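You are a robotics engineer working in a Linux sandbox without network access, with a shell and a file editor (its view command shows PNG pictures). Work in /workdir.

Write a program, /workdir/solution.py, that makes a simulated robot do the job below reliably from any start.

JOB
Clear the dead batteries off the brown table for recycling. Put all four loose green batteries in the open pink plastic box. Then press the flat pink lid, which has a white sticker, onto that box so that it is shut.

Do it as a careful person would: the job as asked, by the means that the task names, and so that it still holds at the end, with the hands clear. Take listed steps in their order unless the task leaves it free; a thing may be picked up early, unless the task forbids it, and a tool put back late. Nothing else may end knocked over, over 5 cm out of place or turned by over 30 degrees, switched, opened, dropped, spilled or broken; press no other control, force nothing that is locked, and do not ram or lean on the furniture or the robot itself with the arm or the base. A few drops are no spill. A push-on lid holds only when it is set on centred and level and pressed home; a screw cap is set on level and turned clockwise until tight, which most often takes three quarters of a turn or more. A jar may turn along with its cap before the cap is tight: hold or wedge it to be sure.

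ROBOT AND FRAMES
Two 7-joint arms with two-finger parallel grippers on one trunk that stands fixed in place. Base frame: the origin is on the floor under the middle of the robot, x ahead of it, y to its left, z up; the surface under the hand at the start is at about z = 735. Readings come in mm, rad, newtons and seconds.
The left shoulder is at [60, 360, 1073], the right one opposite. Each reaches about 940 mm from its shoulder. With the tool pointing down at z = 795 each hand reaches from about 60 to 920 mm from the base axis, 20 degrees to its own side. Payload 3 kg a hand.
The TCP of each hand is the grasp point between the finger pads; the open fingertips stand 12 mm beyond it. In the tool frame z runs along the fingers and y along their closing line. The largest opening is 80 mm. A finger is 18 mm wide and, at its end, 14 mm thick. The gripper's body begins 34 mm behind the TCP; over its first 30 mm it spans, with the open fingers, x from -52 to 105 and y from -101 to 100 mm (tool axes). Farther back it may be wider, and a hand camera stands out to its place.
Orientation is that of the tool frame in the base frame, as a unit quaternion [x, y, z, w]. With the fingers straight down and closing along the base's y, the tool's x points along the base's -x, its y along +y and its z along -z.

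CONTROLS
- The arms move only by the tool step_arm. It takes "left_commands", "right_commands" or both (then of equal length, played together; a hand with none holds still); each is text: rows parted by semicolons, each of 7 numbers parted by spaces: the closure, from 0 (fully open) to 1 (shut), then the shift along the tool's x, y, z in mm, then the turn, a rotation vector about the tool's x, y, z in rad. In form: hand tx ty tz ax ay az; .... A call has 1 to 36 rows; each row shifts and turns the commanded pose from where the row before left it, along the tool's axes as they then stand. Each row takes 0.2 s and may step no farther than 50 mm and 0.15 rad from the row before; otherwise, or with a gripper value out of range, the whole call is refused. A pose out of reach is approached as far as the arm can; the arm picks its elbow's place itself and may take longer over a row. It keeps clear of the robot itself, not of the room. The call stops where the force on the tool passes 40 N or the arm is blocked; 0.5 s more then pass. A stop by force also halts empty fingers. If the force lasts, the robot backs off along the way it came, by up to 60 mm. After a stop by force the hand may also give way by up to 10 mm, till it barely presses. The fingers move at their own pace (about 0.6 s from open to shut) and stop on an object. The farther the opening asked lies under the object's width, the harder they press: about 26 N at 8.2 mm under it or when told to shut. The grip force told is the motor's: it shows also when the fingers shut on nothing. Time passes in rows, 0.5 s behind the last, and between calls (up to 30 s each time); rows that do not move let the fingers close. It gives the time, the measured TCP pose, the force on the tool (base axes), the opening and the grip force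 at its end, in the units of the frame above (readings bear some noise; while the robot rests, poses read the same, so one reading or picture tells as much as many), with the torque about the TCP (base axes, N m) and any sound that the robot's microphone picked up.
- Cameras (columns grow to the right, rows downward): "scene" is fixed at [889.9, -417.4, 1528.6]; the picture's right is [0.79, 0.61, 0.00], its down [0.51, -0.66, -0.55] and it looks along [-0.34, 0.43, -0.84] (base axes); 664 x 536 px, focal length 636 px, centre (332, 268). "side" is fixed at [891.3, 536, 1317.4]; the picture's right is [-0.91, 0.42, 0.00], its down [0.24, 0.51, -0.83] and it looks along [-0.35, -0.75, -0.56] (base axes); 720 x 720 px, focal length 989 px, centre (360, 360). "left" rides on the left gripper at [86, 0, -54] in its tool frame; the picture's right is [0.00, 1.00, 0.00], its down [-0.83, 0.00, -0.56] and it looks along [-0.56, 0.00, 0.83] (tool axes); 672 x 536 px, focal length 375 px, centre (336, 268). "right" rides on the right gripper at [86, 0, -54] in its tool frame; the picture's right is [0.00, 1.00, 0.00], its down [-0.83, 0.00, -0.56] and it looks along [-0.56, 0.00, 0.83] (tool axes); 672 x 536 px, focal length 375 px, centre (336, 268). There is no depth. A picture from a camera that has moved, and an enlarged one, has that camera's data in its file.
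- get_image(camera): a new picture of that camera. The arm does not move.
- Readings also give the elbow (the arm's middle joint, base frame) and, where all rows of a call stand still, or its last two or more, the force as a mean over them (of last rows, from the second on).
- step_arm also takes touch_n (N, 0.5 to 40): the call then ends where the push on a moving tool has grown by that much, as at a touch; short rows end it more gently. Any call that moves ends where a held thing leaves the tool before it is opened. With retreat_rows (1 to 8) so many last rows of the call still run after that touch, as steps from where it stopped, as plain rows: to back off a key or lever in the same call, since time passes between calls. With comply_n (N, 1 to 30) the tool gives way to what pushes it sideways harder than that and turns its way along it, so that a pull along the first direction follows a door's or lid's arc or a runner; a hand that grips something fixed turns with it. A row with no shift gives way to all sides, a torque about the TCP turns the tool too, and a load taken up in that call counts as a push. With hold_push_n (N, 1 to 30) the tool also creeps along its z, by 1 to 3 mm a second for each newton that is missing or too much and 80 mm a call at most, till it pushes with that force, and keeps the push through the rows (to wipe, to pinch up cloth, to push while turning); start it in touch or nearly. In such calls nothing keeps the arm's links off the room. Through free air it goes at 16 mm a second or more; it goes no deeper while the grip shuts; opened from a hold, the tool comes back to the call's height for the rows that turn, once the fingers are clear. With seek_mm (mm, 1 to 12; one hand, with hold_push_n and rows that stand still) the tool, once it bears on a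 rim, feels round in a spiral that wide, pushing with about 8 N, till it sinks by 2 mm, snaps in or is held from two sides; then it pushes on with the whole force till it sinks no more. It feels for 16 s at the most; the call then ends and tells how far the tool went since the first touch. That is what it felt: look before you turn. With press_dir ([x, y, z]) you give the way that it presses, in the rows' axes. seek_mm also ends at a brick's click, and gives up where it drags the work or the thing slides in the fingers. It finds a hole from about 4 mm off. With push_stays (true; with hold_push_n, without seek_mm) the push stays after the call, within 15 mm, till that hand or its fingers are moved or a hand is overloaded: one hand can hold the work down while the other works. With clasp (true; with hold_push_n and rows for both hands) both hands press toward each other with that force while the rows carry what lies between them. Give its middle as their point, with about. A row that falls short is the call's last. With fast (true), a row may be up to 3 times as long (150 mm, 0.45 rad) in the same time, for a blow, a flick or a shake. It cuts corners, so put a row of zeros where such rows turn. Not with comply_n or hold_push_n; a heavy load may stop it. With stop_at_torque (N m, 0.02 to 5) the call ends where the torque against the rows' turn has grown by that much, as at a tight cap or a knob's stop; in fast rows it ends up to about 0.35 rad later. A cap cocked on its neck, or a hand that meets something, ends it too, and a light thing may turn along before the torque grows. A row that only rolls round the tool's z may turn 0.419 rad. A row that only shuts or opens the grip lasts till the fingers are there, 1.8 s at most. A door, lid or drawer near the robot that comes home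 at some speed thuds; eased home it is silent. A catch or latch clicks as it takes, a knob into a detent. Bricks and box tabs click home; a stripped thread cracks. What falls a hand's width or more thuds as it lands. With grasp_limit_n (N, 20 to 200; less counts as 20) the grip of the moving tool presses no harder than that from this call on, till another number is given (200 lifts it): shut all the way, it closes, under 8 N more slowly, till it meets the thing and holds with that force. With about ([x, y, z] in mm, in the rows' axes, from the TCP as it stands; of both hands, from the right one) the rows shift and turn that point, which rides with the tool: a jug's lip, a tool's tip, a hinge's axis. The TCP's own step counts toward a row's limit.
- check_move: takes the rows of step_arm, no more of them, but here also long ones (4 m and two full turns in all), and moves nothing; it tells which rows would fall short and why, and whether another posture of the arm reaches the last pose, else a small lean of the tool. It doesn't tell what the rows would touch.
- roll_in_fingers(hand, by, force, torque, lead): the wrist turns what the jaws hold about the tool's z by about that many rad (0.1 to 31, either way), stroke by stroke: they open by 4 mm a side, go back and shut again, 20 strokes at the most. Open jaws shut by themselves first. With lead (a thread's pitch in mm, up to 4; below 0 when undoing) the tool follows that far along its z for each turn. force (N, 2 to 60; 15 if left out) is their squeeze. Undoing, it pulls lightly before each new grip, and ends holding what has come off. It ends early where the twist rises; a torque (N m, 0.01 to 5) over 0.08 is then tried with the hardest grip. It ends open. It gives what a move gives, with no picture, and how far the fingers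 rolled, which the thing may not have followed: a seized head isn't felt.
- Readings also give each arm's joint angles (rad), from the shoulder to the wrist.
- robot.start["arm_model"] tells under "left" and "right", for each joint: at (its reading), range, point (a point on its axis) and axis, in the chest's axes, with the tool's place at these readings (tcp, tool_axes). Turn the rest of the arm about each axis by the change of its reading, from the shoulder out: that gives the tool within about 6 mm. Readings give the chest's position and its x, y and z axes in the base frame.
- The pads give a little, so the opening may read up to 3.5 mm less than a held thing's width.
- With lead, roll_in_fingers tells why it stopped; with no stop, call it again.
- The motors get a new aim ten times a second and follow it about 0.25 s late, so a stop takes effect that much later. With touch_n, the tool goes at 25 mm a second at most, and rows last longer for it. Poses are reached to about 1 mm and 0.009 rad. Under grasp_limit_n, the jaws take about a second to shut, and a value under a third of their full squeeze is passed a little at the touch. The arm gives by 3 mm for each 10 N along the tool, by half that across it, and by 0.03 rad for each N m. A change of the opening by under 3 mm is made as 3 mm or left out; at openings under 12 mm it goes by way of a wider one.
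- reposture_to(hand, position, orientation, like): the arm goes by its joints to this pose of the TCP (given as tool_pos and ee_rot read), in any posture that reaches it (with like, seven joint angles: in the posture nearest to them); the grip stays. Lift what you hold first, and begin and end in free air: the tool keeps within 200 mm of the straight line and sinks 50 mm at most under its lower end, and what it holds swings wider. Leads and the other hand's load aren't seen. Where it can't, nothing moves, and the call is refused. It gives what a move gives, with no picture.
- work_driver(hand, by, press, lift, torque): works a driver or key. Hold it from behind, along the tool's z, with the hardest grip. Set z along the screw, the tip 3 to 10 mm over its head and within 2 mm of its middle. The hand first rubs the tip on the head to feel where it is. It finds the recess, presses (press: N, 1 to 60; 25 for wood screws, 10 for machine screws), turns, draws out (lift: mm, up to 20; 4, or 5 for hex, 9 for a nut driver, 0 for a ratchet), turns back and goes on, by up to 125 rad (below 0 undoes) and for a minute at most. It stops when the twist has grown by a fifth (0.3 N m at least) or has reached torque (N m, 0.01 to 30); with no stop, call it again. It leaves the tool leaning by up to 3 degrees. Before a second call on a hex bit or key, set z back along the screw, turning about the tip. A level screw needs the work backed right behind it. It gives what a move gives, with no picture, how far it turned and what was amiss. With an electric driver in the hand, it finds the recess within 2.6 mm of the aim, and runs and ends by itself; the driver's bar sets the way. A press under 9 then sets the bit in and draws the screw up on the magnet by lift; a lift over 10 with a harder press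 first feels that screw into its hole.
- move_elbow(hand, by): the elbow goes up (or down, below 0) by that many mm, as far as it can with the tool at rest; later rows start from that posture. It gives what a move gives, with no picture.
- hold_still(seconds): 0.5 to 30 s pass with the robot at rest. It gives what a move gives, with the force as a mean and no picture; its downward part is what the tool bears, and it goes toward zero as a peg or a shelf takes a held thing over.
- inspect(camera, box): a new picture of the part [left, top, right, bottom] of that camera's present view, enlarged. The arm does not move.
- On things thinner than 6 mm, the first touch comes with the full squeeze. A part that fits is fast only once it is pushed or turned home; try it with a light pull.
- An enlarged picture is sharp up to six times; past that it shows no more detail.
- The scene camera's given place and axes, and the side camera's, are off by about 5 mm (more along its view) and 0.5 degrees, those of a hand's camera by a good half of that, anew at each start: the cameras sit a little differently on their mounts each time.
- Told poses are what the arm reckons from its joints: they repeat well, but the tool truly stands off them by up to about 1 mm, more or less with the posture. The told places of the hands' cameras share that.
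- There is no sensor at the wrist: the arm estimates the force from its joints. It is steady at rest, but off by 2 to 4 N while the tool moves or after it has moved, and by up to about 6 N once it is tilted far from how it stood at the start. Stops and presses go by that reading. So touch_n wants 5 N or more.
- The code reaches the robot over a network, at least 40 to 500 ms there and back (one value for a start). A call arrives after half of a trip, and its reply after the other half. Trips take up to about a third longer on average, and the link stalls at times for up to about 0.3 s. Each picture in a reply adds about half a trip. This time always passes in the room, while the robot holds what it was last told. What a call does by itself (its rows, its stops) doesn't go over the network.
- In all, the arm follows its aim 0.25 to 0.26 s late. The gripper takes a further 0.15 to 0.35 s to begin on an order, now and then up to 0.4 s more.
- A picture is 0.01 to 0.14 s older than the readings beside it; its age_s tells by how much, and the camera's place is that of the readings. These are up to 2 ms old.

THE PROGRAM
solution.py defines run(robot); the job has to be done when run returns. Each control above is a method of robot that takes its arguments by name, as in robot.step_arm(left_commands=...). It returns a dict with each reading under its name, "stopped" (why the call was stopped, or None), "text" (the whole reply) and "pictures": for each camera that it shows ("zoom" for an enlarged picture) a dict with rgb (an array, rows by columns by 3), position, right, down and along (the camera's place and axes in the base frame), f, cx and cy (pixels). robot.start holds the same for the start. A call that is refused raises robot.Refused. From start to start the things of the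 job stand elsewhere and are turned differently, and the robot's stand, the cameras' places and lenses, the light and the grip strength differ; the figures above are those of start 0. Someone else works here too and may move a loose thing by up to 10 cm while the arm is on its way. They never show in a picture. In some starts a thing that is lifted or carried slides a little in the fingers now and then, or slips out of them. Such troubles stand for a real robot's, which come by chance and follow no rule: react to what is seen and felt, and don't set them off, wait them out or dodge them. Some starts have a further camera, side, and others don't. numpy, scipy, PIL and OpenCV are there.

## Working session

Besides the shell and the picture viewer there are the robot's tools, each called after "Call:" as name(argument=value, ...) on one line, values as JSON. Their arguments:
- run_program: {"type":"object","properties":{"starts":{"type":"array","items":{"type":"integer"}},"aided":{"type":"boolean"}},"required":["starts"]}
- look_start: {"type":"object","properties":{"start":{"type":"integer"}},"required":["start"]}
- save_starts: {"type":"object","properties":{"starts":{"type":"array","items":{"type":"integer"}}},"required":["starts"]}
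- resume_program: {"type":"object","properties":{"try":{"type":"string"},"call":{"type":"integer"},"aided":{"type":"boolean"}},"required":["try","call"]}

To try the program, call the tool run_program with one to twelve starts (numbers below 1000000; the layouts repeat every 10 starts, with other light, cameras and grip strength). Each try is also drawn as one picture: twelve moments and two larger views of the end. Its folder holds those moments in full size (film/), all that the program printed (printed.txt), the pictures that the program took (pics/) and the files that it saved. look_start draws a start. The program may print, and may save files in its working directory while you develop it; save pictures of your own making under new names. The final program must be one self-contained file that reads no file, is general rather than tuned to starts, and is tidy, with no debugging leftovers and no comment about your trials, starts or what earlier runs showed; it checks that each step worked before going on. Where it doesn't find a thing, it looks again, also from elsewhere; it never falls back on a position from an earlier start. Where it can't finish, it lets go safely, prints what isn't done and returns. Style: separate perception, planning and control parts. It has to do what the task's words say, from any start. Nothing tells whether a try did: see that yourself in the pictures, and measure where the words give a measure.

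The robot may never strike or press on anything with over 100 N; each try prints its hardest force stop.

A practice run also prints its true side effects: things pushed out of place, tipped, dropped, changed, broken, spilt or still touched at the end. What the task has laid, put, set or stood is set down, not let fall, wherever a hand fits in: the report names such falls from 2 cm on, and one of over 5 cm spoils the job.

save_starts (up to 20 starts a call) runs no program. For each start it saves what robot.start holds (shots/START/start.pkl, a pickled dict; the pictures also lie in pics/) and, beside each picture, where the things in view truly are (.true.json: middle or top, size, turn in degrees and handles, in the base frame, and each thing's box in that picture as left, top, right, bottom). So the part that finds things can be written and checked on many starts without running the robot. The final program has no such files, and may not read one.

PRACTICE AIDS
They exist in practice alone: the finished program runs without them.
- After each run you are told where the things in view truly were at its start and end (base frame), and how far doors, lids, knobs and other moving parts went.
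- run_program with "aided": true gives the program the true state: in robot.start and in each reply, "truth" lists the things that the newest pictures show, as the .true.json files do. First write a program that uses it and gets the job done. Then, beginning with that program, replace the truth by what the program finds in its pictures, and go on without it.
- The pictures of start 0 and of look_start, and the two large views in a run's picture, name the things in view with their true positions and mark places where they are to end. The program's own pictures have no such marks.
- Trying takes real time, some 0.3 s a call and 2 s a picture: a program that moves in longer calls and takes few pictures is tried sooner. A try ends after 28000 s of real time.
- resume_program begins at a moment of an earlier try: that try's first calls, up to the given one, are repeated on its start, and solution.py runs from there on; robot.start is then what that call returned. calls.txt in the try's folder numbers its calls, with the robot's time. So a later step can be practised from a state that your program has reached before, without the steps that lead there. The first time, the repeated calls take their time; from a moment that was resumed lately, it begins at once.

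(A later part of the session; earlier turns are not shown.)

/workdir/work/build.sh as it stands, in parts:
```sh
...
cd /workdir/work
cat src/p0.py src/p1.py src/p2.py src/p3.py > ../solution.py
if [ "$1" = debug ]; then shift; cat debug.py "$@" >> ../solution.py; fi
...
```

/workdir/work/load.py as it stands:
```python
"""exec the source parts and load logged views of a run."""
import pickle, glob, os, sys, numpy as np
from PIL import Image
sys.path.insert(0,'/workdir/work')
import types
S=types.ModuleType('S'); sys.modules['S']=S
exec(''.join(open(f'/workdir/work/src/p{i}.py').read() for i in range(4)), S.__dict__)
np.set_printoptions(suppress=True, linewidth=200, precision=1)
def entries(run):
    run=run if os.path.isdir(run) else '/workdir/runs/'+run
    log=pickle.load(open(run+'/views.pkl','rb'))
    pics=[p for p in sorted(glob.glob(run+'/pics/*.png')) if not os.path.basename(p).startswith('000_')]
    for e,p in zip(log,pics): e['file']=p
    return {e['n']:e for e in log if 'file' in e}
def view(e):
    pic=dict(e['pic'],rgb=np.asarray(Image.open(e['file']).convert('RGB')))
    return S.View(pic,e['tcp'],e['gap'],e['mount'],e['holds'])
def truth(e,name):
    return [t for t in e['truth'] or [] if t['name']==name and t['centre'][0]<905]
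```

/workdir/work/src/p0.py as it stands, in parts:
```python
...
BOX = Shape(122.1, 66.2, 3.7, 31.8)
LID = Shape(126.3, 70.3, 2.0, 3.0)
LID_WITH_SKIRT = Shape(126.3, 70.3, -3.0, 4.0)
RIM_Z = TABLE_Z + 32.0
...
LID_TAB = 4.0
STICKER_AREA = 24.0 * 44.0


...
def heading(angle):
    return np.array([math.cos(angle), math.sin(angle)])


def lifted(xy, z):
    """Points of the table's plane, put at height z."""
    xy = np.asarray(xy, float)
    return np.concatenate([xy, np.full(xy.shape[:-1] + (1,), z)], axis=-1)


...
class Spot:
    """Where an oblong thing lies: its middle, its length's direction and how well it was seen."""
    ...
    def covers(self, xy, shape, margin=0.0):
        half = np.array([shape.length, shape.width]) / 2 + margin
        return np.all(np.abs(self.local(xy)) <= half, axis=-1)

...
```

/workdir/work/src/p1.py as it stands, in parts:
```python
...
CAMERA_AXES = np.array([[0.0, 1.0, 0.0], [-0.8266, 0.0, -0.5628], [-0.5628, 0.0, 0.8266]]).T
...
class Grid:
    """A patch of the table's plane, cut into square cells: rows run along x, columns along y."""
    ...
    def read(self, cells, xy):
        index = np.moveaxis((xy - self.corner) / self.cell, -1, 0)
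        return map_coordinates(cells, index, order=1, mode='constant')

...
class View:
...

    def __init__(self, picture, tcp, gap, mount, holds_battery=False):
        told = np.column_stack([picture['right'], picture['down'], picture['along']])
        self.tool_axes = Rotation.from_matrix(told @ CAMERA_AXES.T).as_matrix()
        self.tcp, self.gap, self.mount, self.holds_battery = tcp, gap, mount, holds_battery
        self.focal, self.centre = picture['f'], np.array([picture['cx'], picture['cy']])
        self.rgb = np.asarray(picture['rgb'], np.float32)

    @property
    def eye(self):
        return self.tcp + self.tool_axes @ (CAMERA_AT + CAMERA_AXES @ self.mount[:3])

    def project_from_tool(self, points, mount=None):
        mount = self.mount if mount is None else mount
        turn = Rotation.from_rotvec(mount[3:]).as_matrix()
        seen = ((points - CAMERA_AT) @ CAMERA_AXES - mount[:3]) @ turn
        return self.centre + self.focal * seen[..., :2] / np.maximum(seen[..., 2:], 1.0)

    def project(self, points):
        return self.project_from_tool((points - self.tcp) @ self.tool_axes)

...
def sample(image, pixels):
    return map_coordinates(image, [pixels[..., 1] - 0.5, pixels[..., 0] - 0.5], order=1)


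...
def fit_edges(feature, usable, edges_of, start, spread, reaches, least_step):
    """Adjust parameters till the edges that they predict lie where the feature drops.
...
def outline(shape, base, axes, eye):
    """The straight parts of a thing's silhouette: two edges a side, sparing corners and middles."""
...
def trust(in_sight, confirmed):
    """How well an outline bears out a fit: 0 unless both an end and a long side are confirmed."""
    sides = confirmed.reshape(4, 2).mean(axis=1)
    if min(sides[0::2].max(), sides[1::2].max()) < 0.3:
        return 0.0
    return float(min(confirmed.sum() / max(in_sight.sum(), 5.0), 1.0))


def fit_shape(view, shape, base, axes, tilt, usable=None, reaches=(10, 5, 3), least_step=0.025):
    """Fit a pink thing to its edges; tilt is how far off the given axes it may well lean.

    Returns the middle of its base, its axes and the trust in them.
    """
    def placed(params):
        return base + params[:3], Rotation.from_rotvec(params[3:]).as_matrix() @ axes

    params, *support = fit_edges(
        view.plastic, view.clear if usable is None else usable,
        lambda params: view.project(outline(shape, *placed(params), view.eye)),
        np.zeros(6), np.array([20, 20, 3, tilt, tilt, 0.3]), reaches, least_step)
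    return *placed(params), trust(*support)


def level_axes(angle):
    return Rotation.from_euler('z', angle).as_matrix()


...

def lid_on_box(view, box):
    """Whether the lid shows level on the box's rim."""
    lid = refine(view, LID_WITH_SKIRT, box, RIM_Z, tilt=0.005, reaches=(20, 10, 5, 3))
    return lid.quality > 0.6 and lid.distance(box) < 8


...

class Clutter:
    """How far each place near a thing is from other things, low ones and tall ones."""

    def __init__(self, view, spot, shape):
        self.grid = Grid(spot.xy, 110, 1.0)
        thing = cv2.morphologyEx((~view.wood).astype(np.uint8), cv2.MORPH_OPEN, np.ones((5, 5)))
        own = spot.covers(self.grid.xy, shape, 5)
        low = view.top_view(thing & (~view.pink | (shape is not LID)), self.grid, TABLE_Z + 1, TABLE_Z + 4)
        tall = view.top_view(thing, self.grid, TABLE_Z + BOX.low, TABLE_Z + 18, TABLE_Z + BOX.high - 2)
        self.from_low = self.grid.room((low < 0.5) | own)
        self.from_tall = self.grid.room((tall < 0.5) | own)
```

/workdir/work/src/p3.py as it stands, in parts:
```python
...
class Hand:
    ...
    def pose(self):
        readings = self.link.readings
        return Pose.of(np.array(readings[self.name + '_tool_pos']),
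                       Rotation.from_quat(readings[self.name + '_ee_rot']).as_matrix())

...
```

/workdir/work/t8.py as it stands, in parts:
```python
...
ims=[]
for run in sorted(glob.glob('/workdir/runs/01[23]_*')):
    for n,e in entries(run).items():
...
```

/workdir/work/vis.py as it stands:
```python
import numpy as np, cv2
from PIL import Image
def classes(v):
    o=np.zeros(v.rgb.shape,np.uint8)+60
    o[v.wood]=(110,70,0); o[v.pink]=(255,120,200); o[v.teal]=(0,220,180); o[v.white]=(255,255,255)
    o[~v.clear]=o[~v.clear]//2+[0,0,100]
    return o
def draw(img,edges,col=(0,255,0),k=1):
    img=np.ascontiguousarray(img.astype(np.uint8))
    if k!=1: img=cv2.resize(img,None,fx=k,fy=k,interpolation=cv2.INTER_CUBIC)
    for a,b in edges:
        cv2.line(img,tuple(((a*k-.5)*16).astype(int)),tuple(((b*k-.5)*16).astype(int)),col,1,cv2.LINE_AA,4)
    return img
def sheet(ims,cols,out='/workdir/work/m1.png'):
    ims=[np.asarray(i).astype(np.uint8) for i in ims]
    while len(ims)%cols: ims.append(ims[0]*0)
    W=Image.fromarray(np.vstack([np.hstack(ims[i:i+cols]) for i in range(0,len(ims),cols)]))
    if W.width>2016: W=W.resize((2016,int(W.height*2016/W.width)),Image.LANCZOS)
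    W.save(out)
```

View /workdir/work/m1.png

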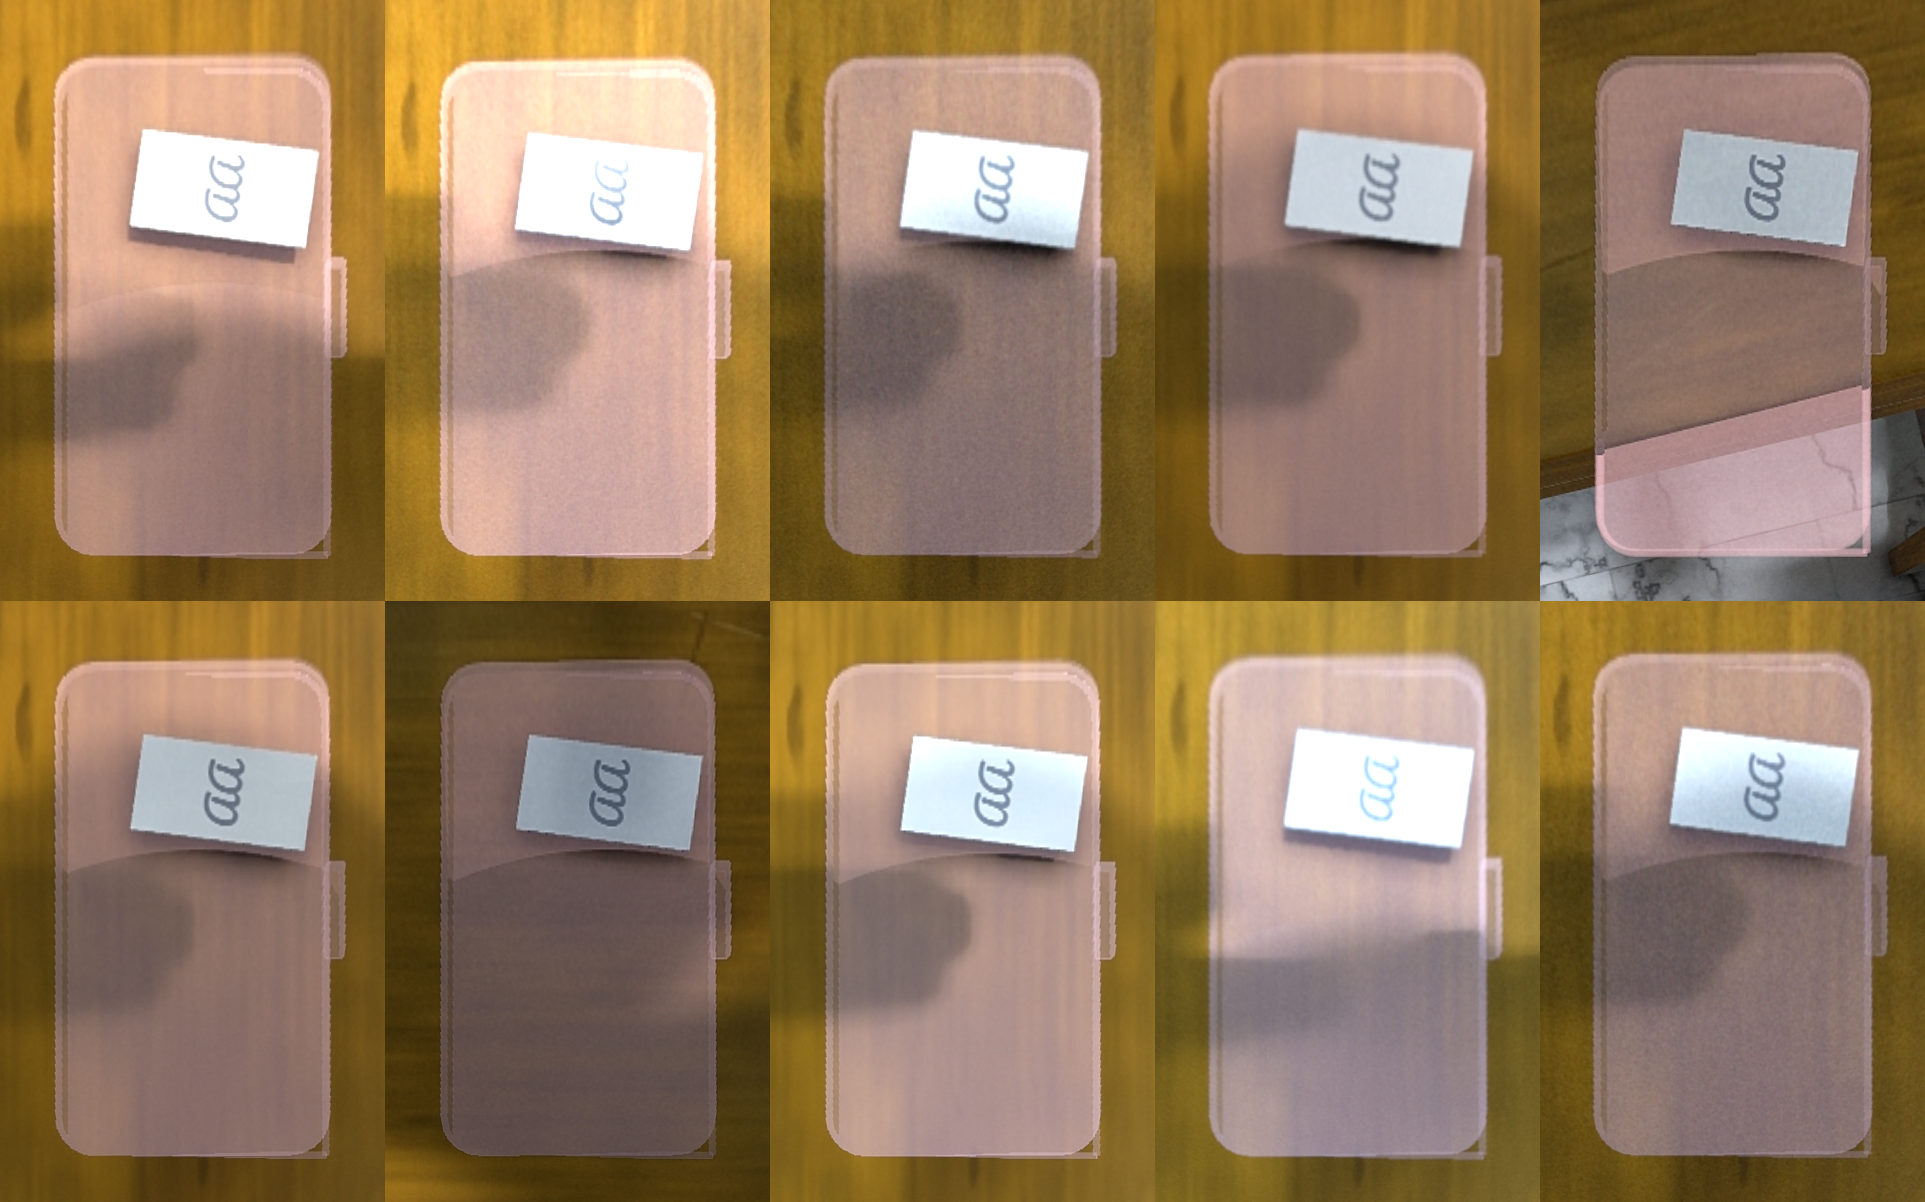

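```bash
cd /workdir/work; python - <<'E'
def sub(f,a,b):
    s=open(f).read(); assert s.count(a)==1,(f,a,s.count(a)); open(f,'w').write(s.replace(a,b))
s=open('src/p1.py').read()
i=s.index('def lid_on_box'); j=s.index('class Clutter')
s=s[:i]+'''def sticker_poses(view):
    """Poses (base and axes) of the lid that would put its sticker on a bright, white quadrangle."""
    lens = np.array([[view.focal, 0, view.centre[0]], [0, view.focal, view.centre[1]], [0, 0, 1]])
    for brightness in (1.2, 1.6, 2.0):
        bright = (view.white & view.clear & (view.plastic > brightness)).astype(np.uint8)
        bright = cv2.morphologyEx(bright, cv2.MORPH_OPEN, np.ones((3, 3)))
        for contour in cv2.findContours(bright, cv2.RETR_EXTERNAL, cv2.CHAIN_APPROX_SIMPLE)[0]:
            hull = cv2.convexHull(contour, clockwise=True)
            corners = cv2.approxPolyDP(hull, 0.04 * cv2.arcLength(hull, True), True)[:, 0] + 0.5
            if len(corners) != 4 or cv2.contourArea(hull) < 600:
                continue
            for first in range(4):
                _, turns, shifts, _ = cv2.solvePnPGeneric(STICKER, np.roll(corners, first, axis=0),
                                                          lens, None, flags=cv2.SOLVEPNP_IPPE)
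                for turn, shift in zip(turns, shifts):
                    yield (view.eye + view.axes @ shift[:, 0],
                           view.axes @ Rotation.from_rotvec(turn[:, 0]).as_matrix())


def find_fallen_lid(view, box):
    """The lid, however it lies on or by the box: the middle of its base and its axes. Else None."""
    face = lifted(Grid((0, 0), np.array([LID.length, LID.width]) / 2 - 5, 5.0).xy, LID.high)

    def doubt(base, axes):
        points = base + face @ axes.T
        return (1 - sample(1.0 * (view.pink | view.white), view.project(points)).mean()
                + 0.25 * box.covers(points[..., :2], BOX).mean())

    options = []
    for base, axes in sticker_poses(view):
        if axes[2, 2] > 0.6 and abs(base[2] - RIM_Z + 10) < 45 and doubt(base, axes) < 0.6:
            base, axes, quality = fit_shape(view, LID_WITH_SKIRT, base, axes, 0.15, rise=15.0,
                                            marks=STICKER, reaches=(4, 12, 6, 3))
            if quality > 0.5:
                options.append((doubt(base, axes) - 0.3 * quality, base, axes))
    return min(options, key=lambda option: option[0])[1:] if options else None


'''+s[j:]
open('src/p1.py','w').write(s)
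sub('src/p1.py','''    def project_from_tool(''','''    @property
    def axes(self):
        return self.tool_axes @ CAMERA_AXES @ Rotation.from_rotvec(self.mount[3:]).as_matrix()

    def project_from_tool(''')
sub('src/p1.py','''def fit_shape(view, shape, base, axes, tilt, usable=None, reaches=(10, 5, 3), least_step=0.025):
    """Fit a pink thing to its edges; tilt is how far off the given axes it may well lean.

    Returns the middle of its base, its axes and the trust in them.
    """
    def placed(params):
        return base + params[:3], Rotation.from_rotvec(params[3:]).as_matrix() @ axes

    params, *support = fit_edges(
        view.plastic, view.clear if usable is None else usable,
        lambda params: view.project(outline(shape, *placed(params), view.eye)),
        np.zeros(6), np.array([20, 20, 3, tilt, tilt, 0.3]), reaches, least_step)
    return *placed(params), trust(*support)
''','''def fit_shape(view, shape, base, axes, tilt, rise=3.0, marks=np.empty((0, 3)), usable=None,
              reaches=(10, 5, 3), least_step=0.025):
    """Fit a pink thing to its edges, and to those of a brighter patch on it with corners at marks.

    tilt and rise are how far it may well lean and lie off the given pose.
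    Returns the middle of its base, its axes and the trust in them.
    """
    patch = np.stack([marks + share * (np.roll(marks, -1, axis=0) - marks) for share in (0.1, 0.9)], 1)

    def placed(params):
        return base + params[:3], Rotation.from_rotvec(params[3:]).as_matrix() @ axes

    def edges_of(params):
        at, turned = placed(params)
        return view.project(np.r_[outline(shape, at, turned, view.eye), at + patch @ turned.T])

    params, in_sight, confirmed = fit_edges(
        view.plastic, view.clear if usable is None else usable, edges_of,
        np.zeros(6), np.array([20, 20, rise, tilt, tilt, 0.3]), reaches, least_step)
    return *placed(params), trust(in_sight[:8], confirmed[:8]) * confirmed[8:].min(initial=1.0)
''')
sub('src/p0.py','''STICKER_AREA = 24.0 * 44.0
''','''STICKER_AREA = 24.5 * 44.5
STICKER = np.array([[-37.1, 31.4, 4.0], [-42.4, -12.8, 4.0], [-18.1, -15.8, 4.0], [-12.7, 28.4, 4.0]])
''')
E
cat > t9.py <<'E'
from load import *
from vis import *
import math,time
from scipy.spatial.transform import Rotation
ims=[]
for run in sorted(glob.glob('/workdir/runs/'+sys.argv[1])):
    for n,e in entries(run).items():
        t=truth(e,'box lid'); b=truth(e,'plastic box')
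        if not b or e['lid'] or e['tcp'][2]>985: continue
        c=np.array(b[0]['centre'][:2],float)
        if np.linalg.norm(e['tcp'][:2]-c)>80 or n>150 and run.endswith('013_start30'): continue
        if t and t[0]['centre'][2]<740 and len(sys.argv)<3: continue
        if not t and n<max(entries(run)): continue
        v=view(e); box=S.Spot(c,math.radians(b[0]['yaw'])); t0=time.time()
        r=S.find_fallen_lid(v,box)
        print(run[-11:],n,'%.1fs'%(time.time()-t0),None if r is None else (r[0],Rotation.from_matrix(r[1]).as_euler('ZYX',degrees=True)),[(x['centre'],x['yaw'],x['tilt']) for x in t+b])
        ims.append(v.rgb if r is None else draw(v.rgb,v.project(S.outline(S.LID_WITH_SKIRT,*r,v.eye))))
sheet(ims[:12],4)
E
python t9.py '01[23]_*'
```

```text
012_start23 106 0.1s None [([827.0, 114.0, 768.0], -93.0, 0), ([829.0, 114.0, 751.0], 87.0, 0)]
012_start24 92 0.1s None [([608.0, -75.0, 768.0], -23.0, 0), ([609.0, -73.0, 751.0], -22.0, 0)]
012_start28 110 0.2s None [([796.0, 98.0, 768.0], -116.0, 0), ([798.0, 97.0, 751.0], 64.0, 0)]
013_start30 108 0.1s (array([ 734. , -117.8,  765.2]), array([169.9,  -1.6,   1.2])) [([734.0, -120.0, 768.0], -10.0, 0), ([759.0, -106.0, 751.0], 171.0, 0)]
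013_start30 124 0.6s (array([ 734.3, -117.8,  763.2]), array([169.9,  -0.8,   1.4])) [([734.0, -120.0, 768.0], -10.0, 0), ([759.0, -106.0, 751.0], 171.0, 0)]
013_start30 136 0.4s None [([718.0, -158.0, 757.0], -5.0, 33), ([760.0, -110.0, 751.0], 175.0, 0)]
013_start31 106 0.2s None [([788.0, -189.0, 768.0], 14.0, 0), ([788.0, -187.0, 751.0], -166.0, 0)]
013_start32 92 0.3s None [([579.0, -22.0, 768.0], -94.0, 0), ([581.0, -23.0, 751.0], -93.0, 0)]
013_start33 105 0.2s None [([826.0, 118.0, 768.0], -93.0, 0), ([828.0, 118.0, 751.0], 86.0, 0)]
013_start34 106 0.1s None [([664.0, -90.0, 768.0], -22.0, 0), ([664.0, -88.0, 751.0], -22.0, 0)]
013_start35 93 0.1s None [([662.0, 31.0, 768.0], -57.0, 0), ([664.0, 32.0, 751.0], 123.0, 0)]
013_start36 106 0.1s None [([616.0, -90.0, 768.0], 0.0, 0), ([616.0, -88.0, 751.0], 0.0, 0)]
013_start37 91 0.1s None [([633.0, 19.0, 768.0], 37.0, 0), ([632.0, 21.0, 751.0], -144.0, 0)]
013_start38 103 0.2s None [([761.0, -11.0, 768.0], -114.0, 0), ([762.0, -12.0, 751.0], 66.0, 0)]
013_start39 92 0.2s None [([724.0, 19.0, 768.0], -126.0, 0), ([725.0, 18.0, 751.0], -126.0, 0)]
```

```bash
cd /workdir/work; cat > t10.py <<'E'
from load import *
from vis import *
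import math,time
from scipy.spatial.transform import Rotation
ims=[]
for run,n in [(a.split(':')[0],int(a.split(':')[1])) for a in sys.argv[1:]]:
    e=entries(run)[n]; v=view(e); print(run,n,[(x['centre'],x['yaw'],x['tilt']) for x in truth(e,'box lid')])
    img=v.rgb.copy()
    for base,axes in S.sticker_poses(v):
        if axes[2,2]>0.6 and abs(base[2]-757)<45:
            b,A,q=S.fit_shape(v,S.LID_WITH_SKIRT,base,axes,0.15,rise=15.0,marks=S.STICKER,reaches=(4,12,6,3))
            print('  ',base,Rotation.from_matrix(axes).as_euler('ZYX',degrees=True),'->',b,Rotation.from_matrix(A).as_euler('ZYX',degrees=True),round(q,2))
            img=draw(img,v.project(S.outline(S.LID_WITH_SKIRT,b,A,v.eye)))
    ims+=[img,np.dstack([np.clip(v.plastic*100,0,255)]*2+[v.white*255])]
sheet(ims,4)
E
python t10.py 012_start23:106 013_start36:106 013_start30:136 013_start39:92
```

```text
012_start23 106 [([827.0, 114.0, 768.0], -93.0, 0)]
   [809.9  54.9 761.8] [-93.5   0.1  -0.1] -> [810.   58.4 765.2] [-94.    0.5   0.2] 0.0
   [828.8 108.9 761.9] [86.5 -0.1  0.1] -> [829.1 114.8 764.7] [87.4  1.3  0.2] 0.0
   [811.   53.3 759. ] [-91.5   1.8   1.8] -> [810.   58.3 765.2] [-93.9   0.5   0.3] 0.0
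   [828.  108.  761.2] [88.5 -1.8 -1.8] -> [829.1 114.8 764.7] [87.4  1.3  0.1] 0.0
013_start36 106 [([616.0, -90.0, 768.0], 0.0, 0)]
   [ 674.1 -103.2  763.2] [0.1 2.4 0.3] -> [ 670.6 -104.9  767.4] [-4.2  1.7 -3.4] 0.0
   [619.  -87.7 765.6] [-179.9   -2.4   -0.3] -> [617.2 -87.5 764.3] [-179.7    0.7    0.1] 0.0
013_start30 136 [([718.0, -158.0, 757.0], -5.0, 33)]
   [ 779.8 -178.5  726.8] [-6.   3.5 29.3] -> [ 767.5 -159.6  767.1] [ 4.5 -6.4 47.7] 0.0
   [ 726.9 -159.3  737.9] [174.   -3.5 -29.3] -> [ 718.  -156.3  752.9] [175.4  -0.1 -33.9] 0.0
   [ 779.8 -178.5  726.8] [-6.   3.5 29.3] -> [ 767.5 -159.6  767.1] [ 4.5 -6.4 47.7] 0.0
   [ 726.9 -159.3  737.9] [174.   -3.5 -29.3] -> [ 718.  -156.3  752.9] [175.4  -0.1 -33.9] 0.0
   [ 785.  -180.3  717.1] [-5.   2.6 29.8] -> [ 769.7 -173.8  750. ] [-5.7  1.5 32.7] 0.0
   [ 731.6 -162.1  727.4] [175.   -2.6 -29.8] -> [ 718.  -156.3  752.9] [175.4  -0.1 -33.9] 0.0
013_start39 92 [([724.0, 19.0, 768.0], -126.0, 0)]
   [678.7 -19.  763.7] [-126.     3.6   -0.2] -> [678.3 -18.8 765.5] [-127.     0.3    0.1] 0.0
   [723.7  16.3 767.2] [54.  -3.6  0.2] -> [725.3  18.3 765.1] [54.3  1.6  0.3] 0.0
   [ 424.3 -151.7  732.2] [-161.   -15.8    9.3] -> [ 466.  -119.5  747.5] [178.9  -5.7  -5.3] 0.0
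   [579.  -25.7 789.4] [122.3  17.2 -10.7] -> [605.5 -16.4 803. ] [101.1   5.1 -16. ] 0.0
   [ 479.9 -148.9  719.4] [19.1 15.9 -9.3] -> [ 521.  -136.9  741.5] [-1.4  3.1  4.8] 0.0
```

View /workdir/work/m1.png

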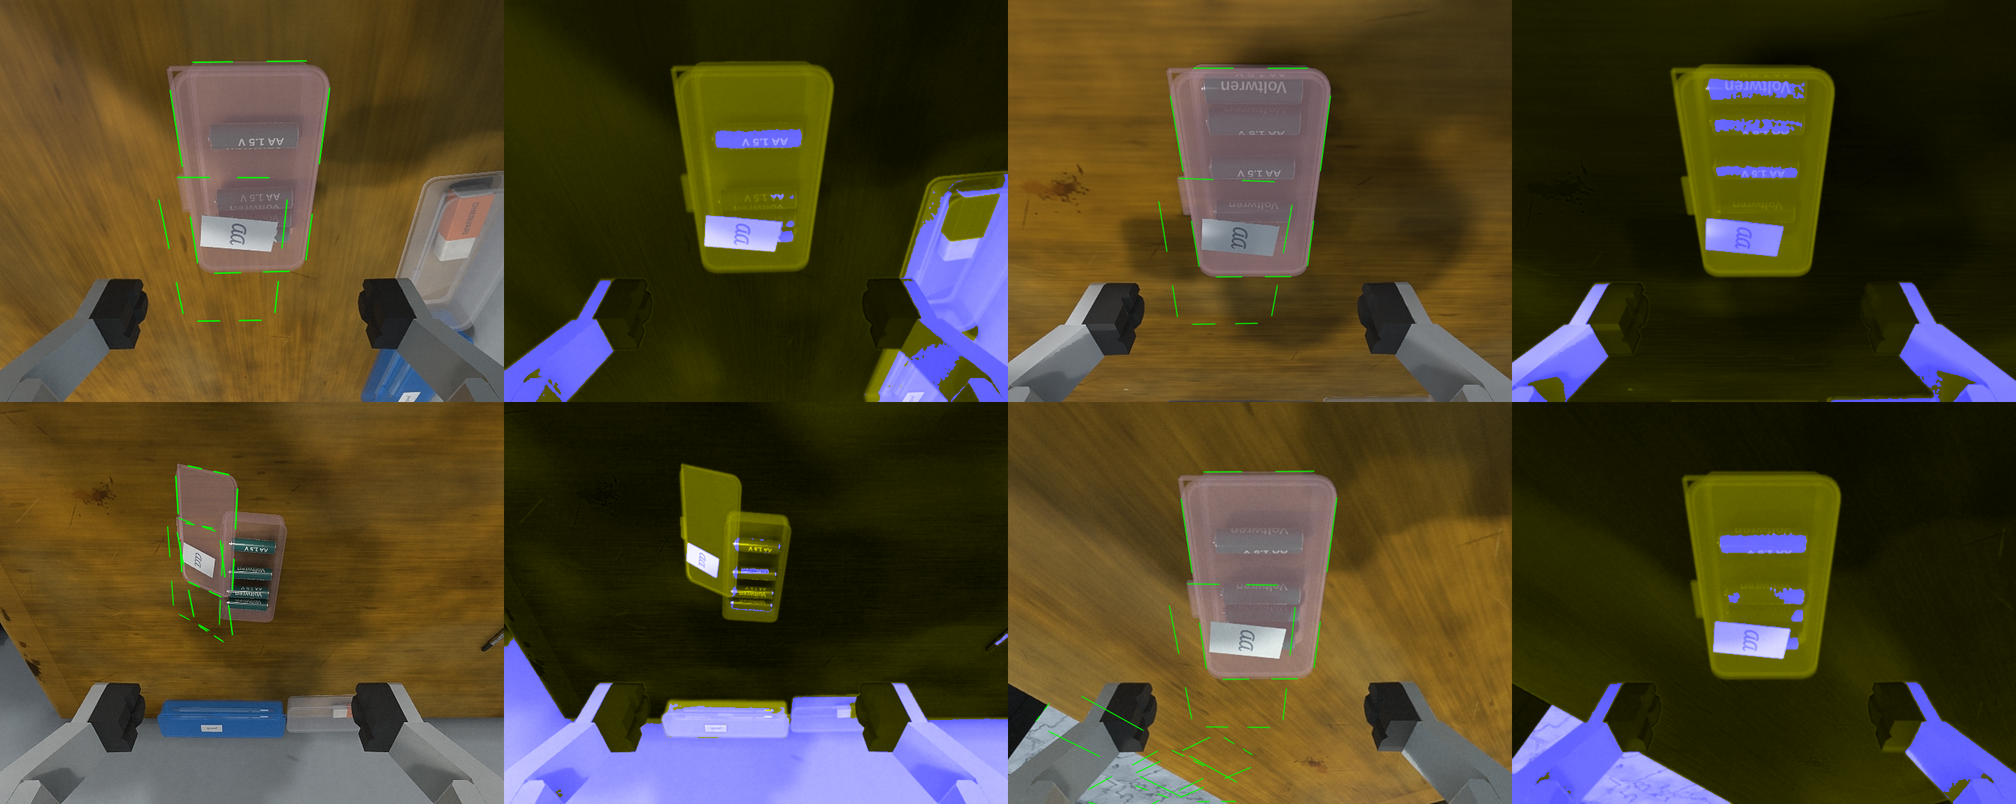

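```bash
cd /workdir/work; cat > t11.py <<'E'
from load import *
import math
from scipy.spatial.transform import Rotation
from scipy.optimize import least_squares
# sticker corners relative to the lid as fitted from its outline alone (held lid and table lid)
rows=[]
for run in sorted(glob.glob('/workdir/runs/01[23]_*')):
    for n,e in entries(run).items():
        t=truth(e,'box lid')
        if not t: continue
        c=np.array(t[0]['centre'],float)
        if np.linalg.norm(e['tcp'][:2]-c[:2])>12 or e['tcp'][2]>850: continue
        v=view(e); ang=math.radians(t[0]['yaw'])+math.pi
        base=S.lifted(c[:2]-2*S.heading(ang+math.pi/2),c[2]-2)
        if c[2]<740: b,A,q=S.fit_shape(v,S.LID,base,S.level_axes(ang),0.02); kind='table'
        else: b,A,q=S.fit_shape(v,S.LID_WITH_SKIRT,base,S.level_axes(ang),0.05); kind='held' if e['lid'] else 'shut'
        def edges(p):
            m=S.lifted(S.Spot(p[:2],p[2]).at(np.array([(1,1),(-1,1),(-1,-1),(1,-1)])*p[3:5]/2),4.0)
            patch=np.stack([m+s*(np.roll(m,-1,0)-m) for s in (.1,.9)],1)
            return v.project(b+patch@A.T)
        p,ins,conf=S.fit_edges(v.plastic,v.clear,edges,np.array([-27.5,7.8,math.radians(83),44.5,24.5]),np.array([5,5,.1,3,3]),(8,4,3),0.025)
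        rows.append((kind,'%s %s z%.1f q%.2f'%(run[-11:],kind,b[2]-base[2],q),p*[1,1,57.3,1,1],conf))
for r in sorted(rows,key=lambda r:r[0])[::2]: print(*r[1:])
E
python t11.py
```

```text
012_start23 held z-0.7 q1.00 [-29.8   8.1  82.   45.2  24.5] [1. 1. 1. 1.]
012_start24 held z-1.4 q1.00 [-29.8   8.2  82.1  45.1  24.4] [1. 1. 1. 1.]
012_start28 held z-0.9 q1.00 [-29.9   8.2  82.1  45.2  24.4] [1. 1. 1. 1.]
013_start30 held z-1.7 q1.00 [-29.8   8.2  82.1  45.1  24.6] [1. 1. 1. 1.]
013_start31 held z-1.8 q1.00 [-29.9   8.2  82.1  45.1  24.3] [1. 1. 1. 1.]
013_start31 held z-1.4 q0.73 [-24.3   7.9  81.5  45.2  15.5] [0.5 1.  0.4 1. ]
013_start32 held z-2.2 q0.98 [-29.8   8.1  82.   45.1  24.5] [1. 1. 1. 1.]
013_start33 held z-1.0 q1.00 [-29.8   8.1  82.   45.3  24.7] [1. 1. 1. 1.]
013_start34 held z-0.6 q1.00 [-29.9   8.1  82.1  45.1  24.4] [1. 1. 1. 1.]
013_start35 held z-1.5 q1.00 [-29.8   8.1  82.3  45.1  24.3] [1. 1. 1. 1.]
013_start36 held z-1.4 q1.00 [-29.8   8.2  82.2  45.   24.2] [1.  1.  0.8 1. ]
013_start37 held z-0.6 q1.00 [-29.7   8.2  82.2  45.   24.4] [1.  1.  1.  0.9]
013_start38 held z-0.4 q1.00 [-29.9   8.1  82.1  45.1  24.4] [1. 1. 1. 1.]
013_start39 held z-1.1 q1.00 [-29.8   8.1  82.1  45.   24.4] [1. 1. 1. 1.]
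012_start24 shut z-1.3 q0.91 [-30.3   8.2  82.   44.4  23.8] [1. 1. 1. 1.]
013_start31 shut z-1.9 q0.92 [-30.    8.2  82.   44.5  24. ] [1. 1. 1. 1.]
013_start33 shut z-0.4 q0.85 [-30.4   7.7  82.3  44.5  23.9] [1.  0.8 1.  1. ]
013_start35 shut z-0.9 q0.89 [-30.4   8.1  82.   44.3  23.7] [1.  0.9 1.  1. ]
013_start37 shut z-0.5 q0.97 [-30.    8.   82.1  44.4  23.9] [1. 1. 1. 1.]
013_start39 shut z-0.9 q0.85 [-30.1   7.7  82.3  44.5  23.9] [1. 1. 1. 1.]
012_start24 table z-1.4 q0.90 [-28.4   7.9  82.4  44.4  24.4] [1. 1. 1. 1.]
013_start30 table z-0.5 q0.94 [-28.3   7.9  82.4  44.4  24.4] [1. 1. 1. 1.]
013_start31 table z-1.5 q0.96 [-28.5   7.9  82.5  44.3  24.2] [1. 1. 1. 1.]
013_start32 table z-1.7 q0.90 [-28.5   7.9  82.4  44.4  24.3] [1. 1. 1. 1.]
013_start34 table z-0.0 q0.90 [-28.5   7.9  82.5  44.4  24.3] [1. 1. 1. 1.]
013_start36 table z-1.0 q0.92 [-28.5   7.9  82.4  44.4  24.4] [1. 1. 1. 1.]
013_start38 table z-1.0 q0.93 [-28.6   7.9  82.3  44.4  24.2] [1. 1. 1. 1.]
```

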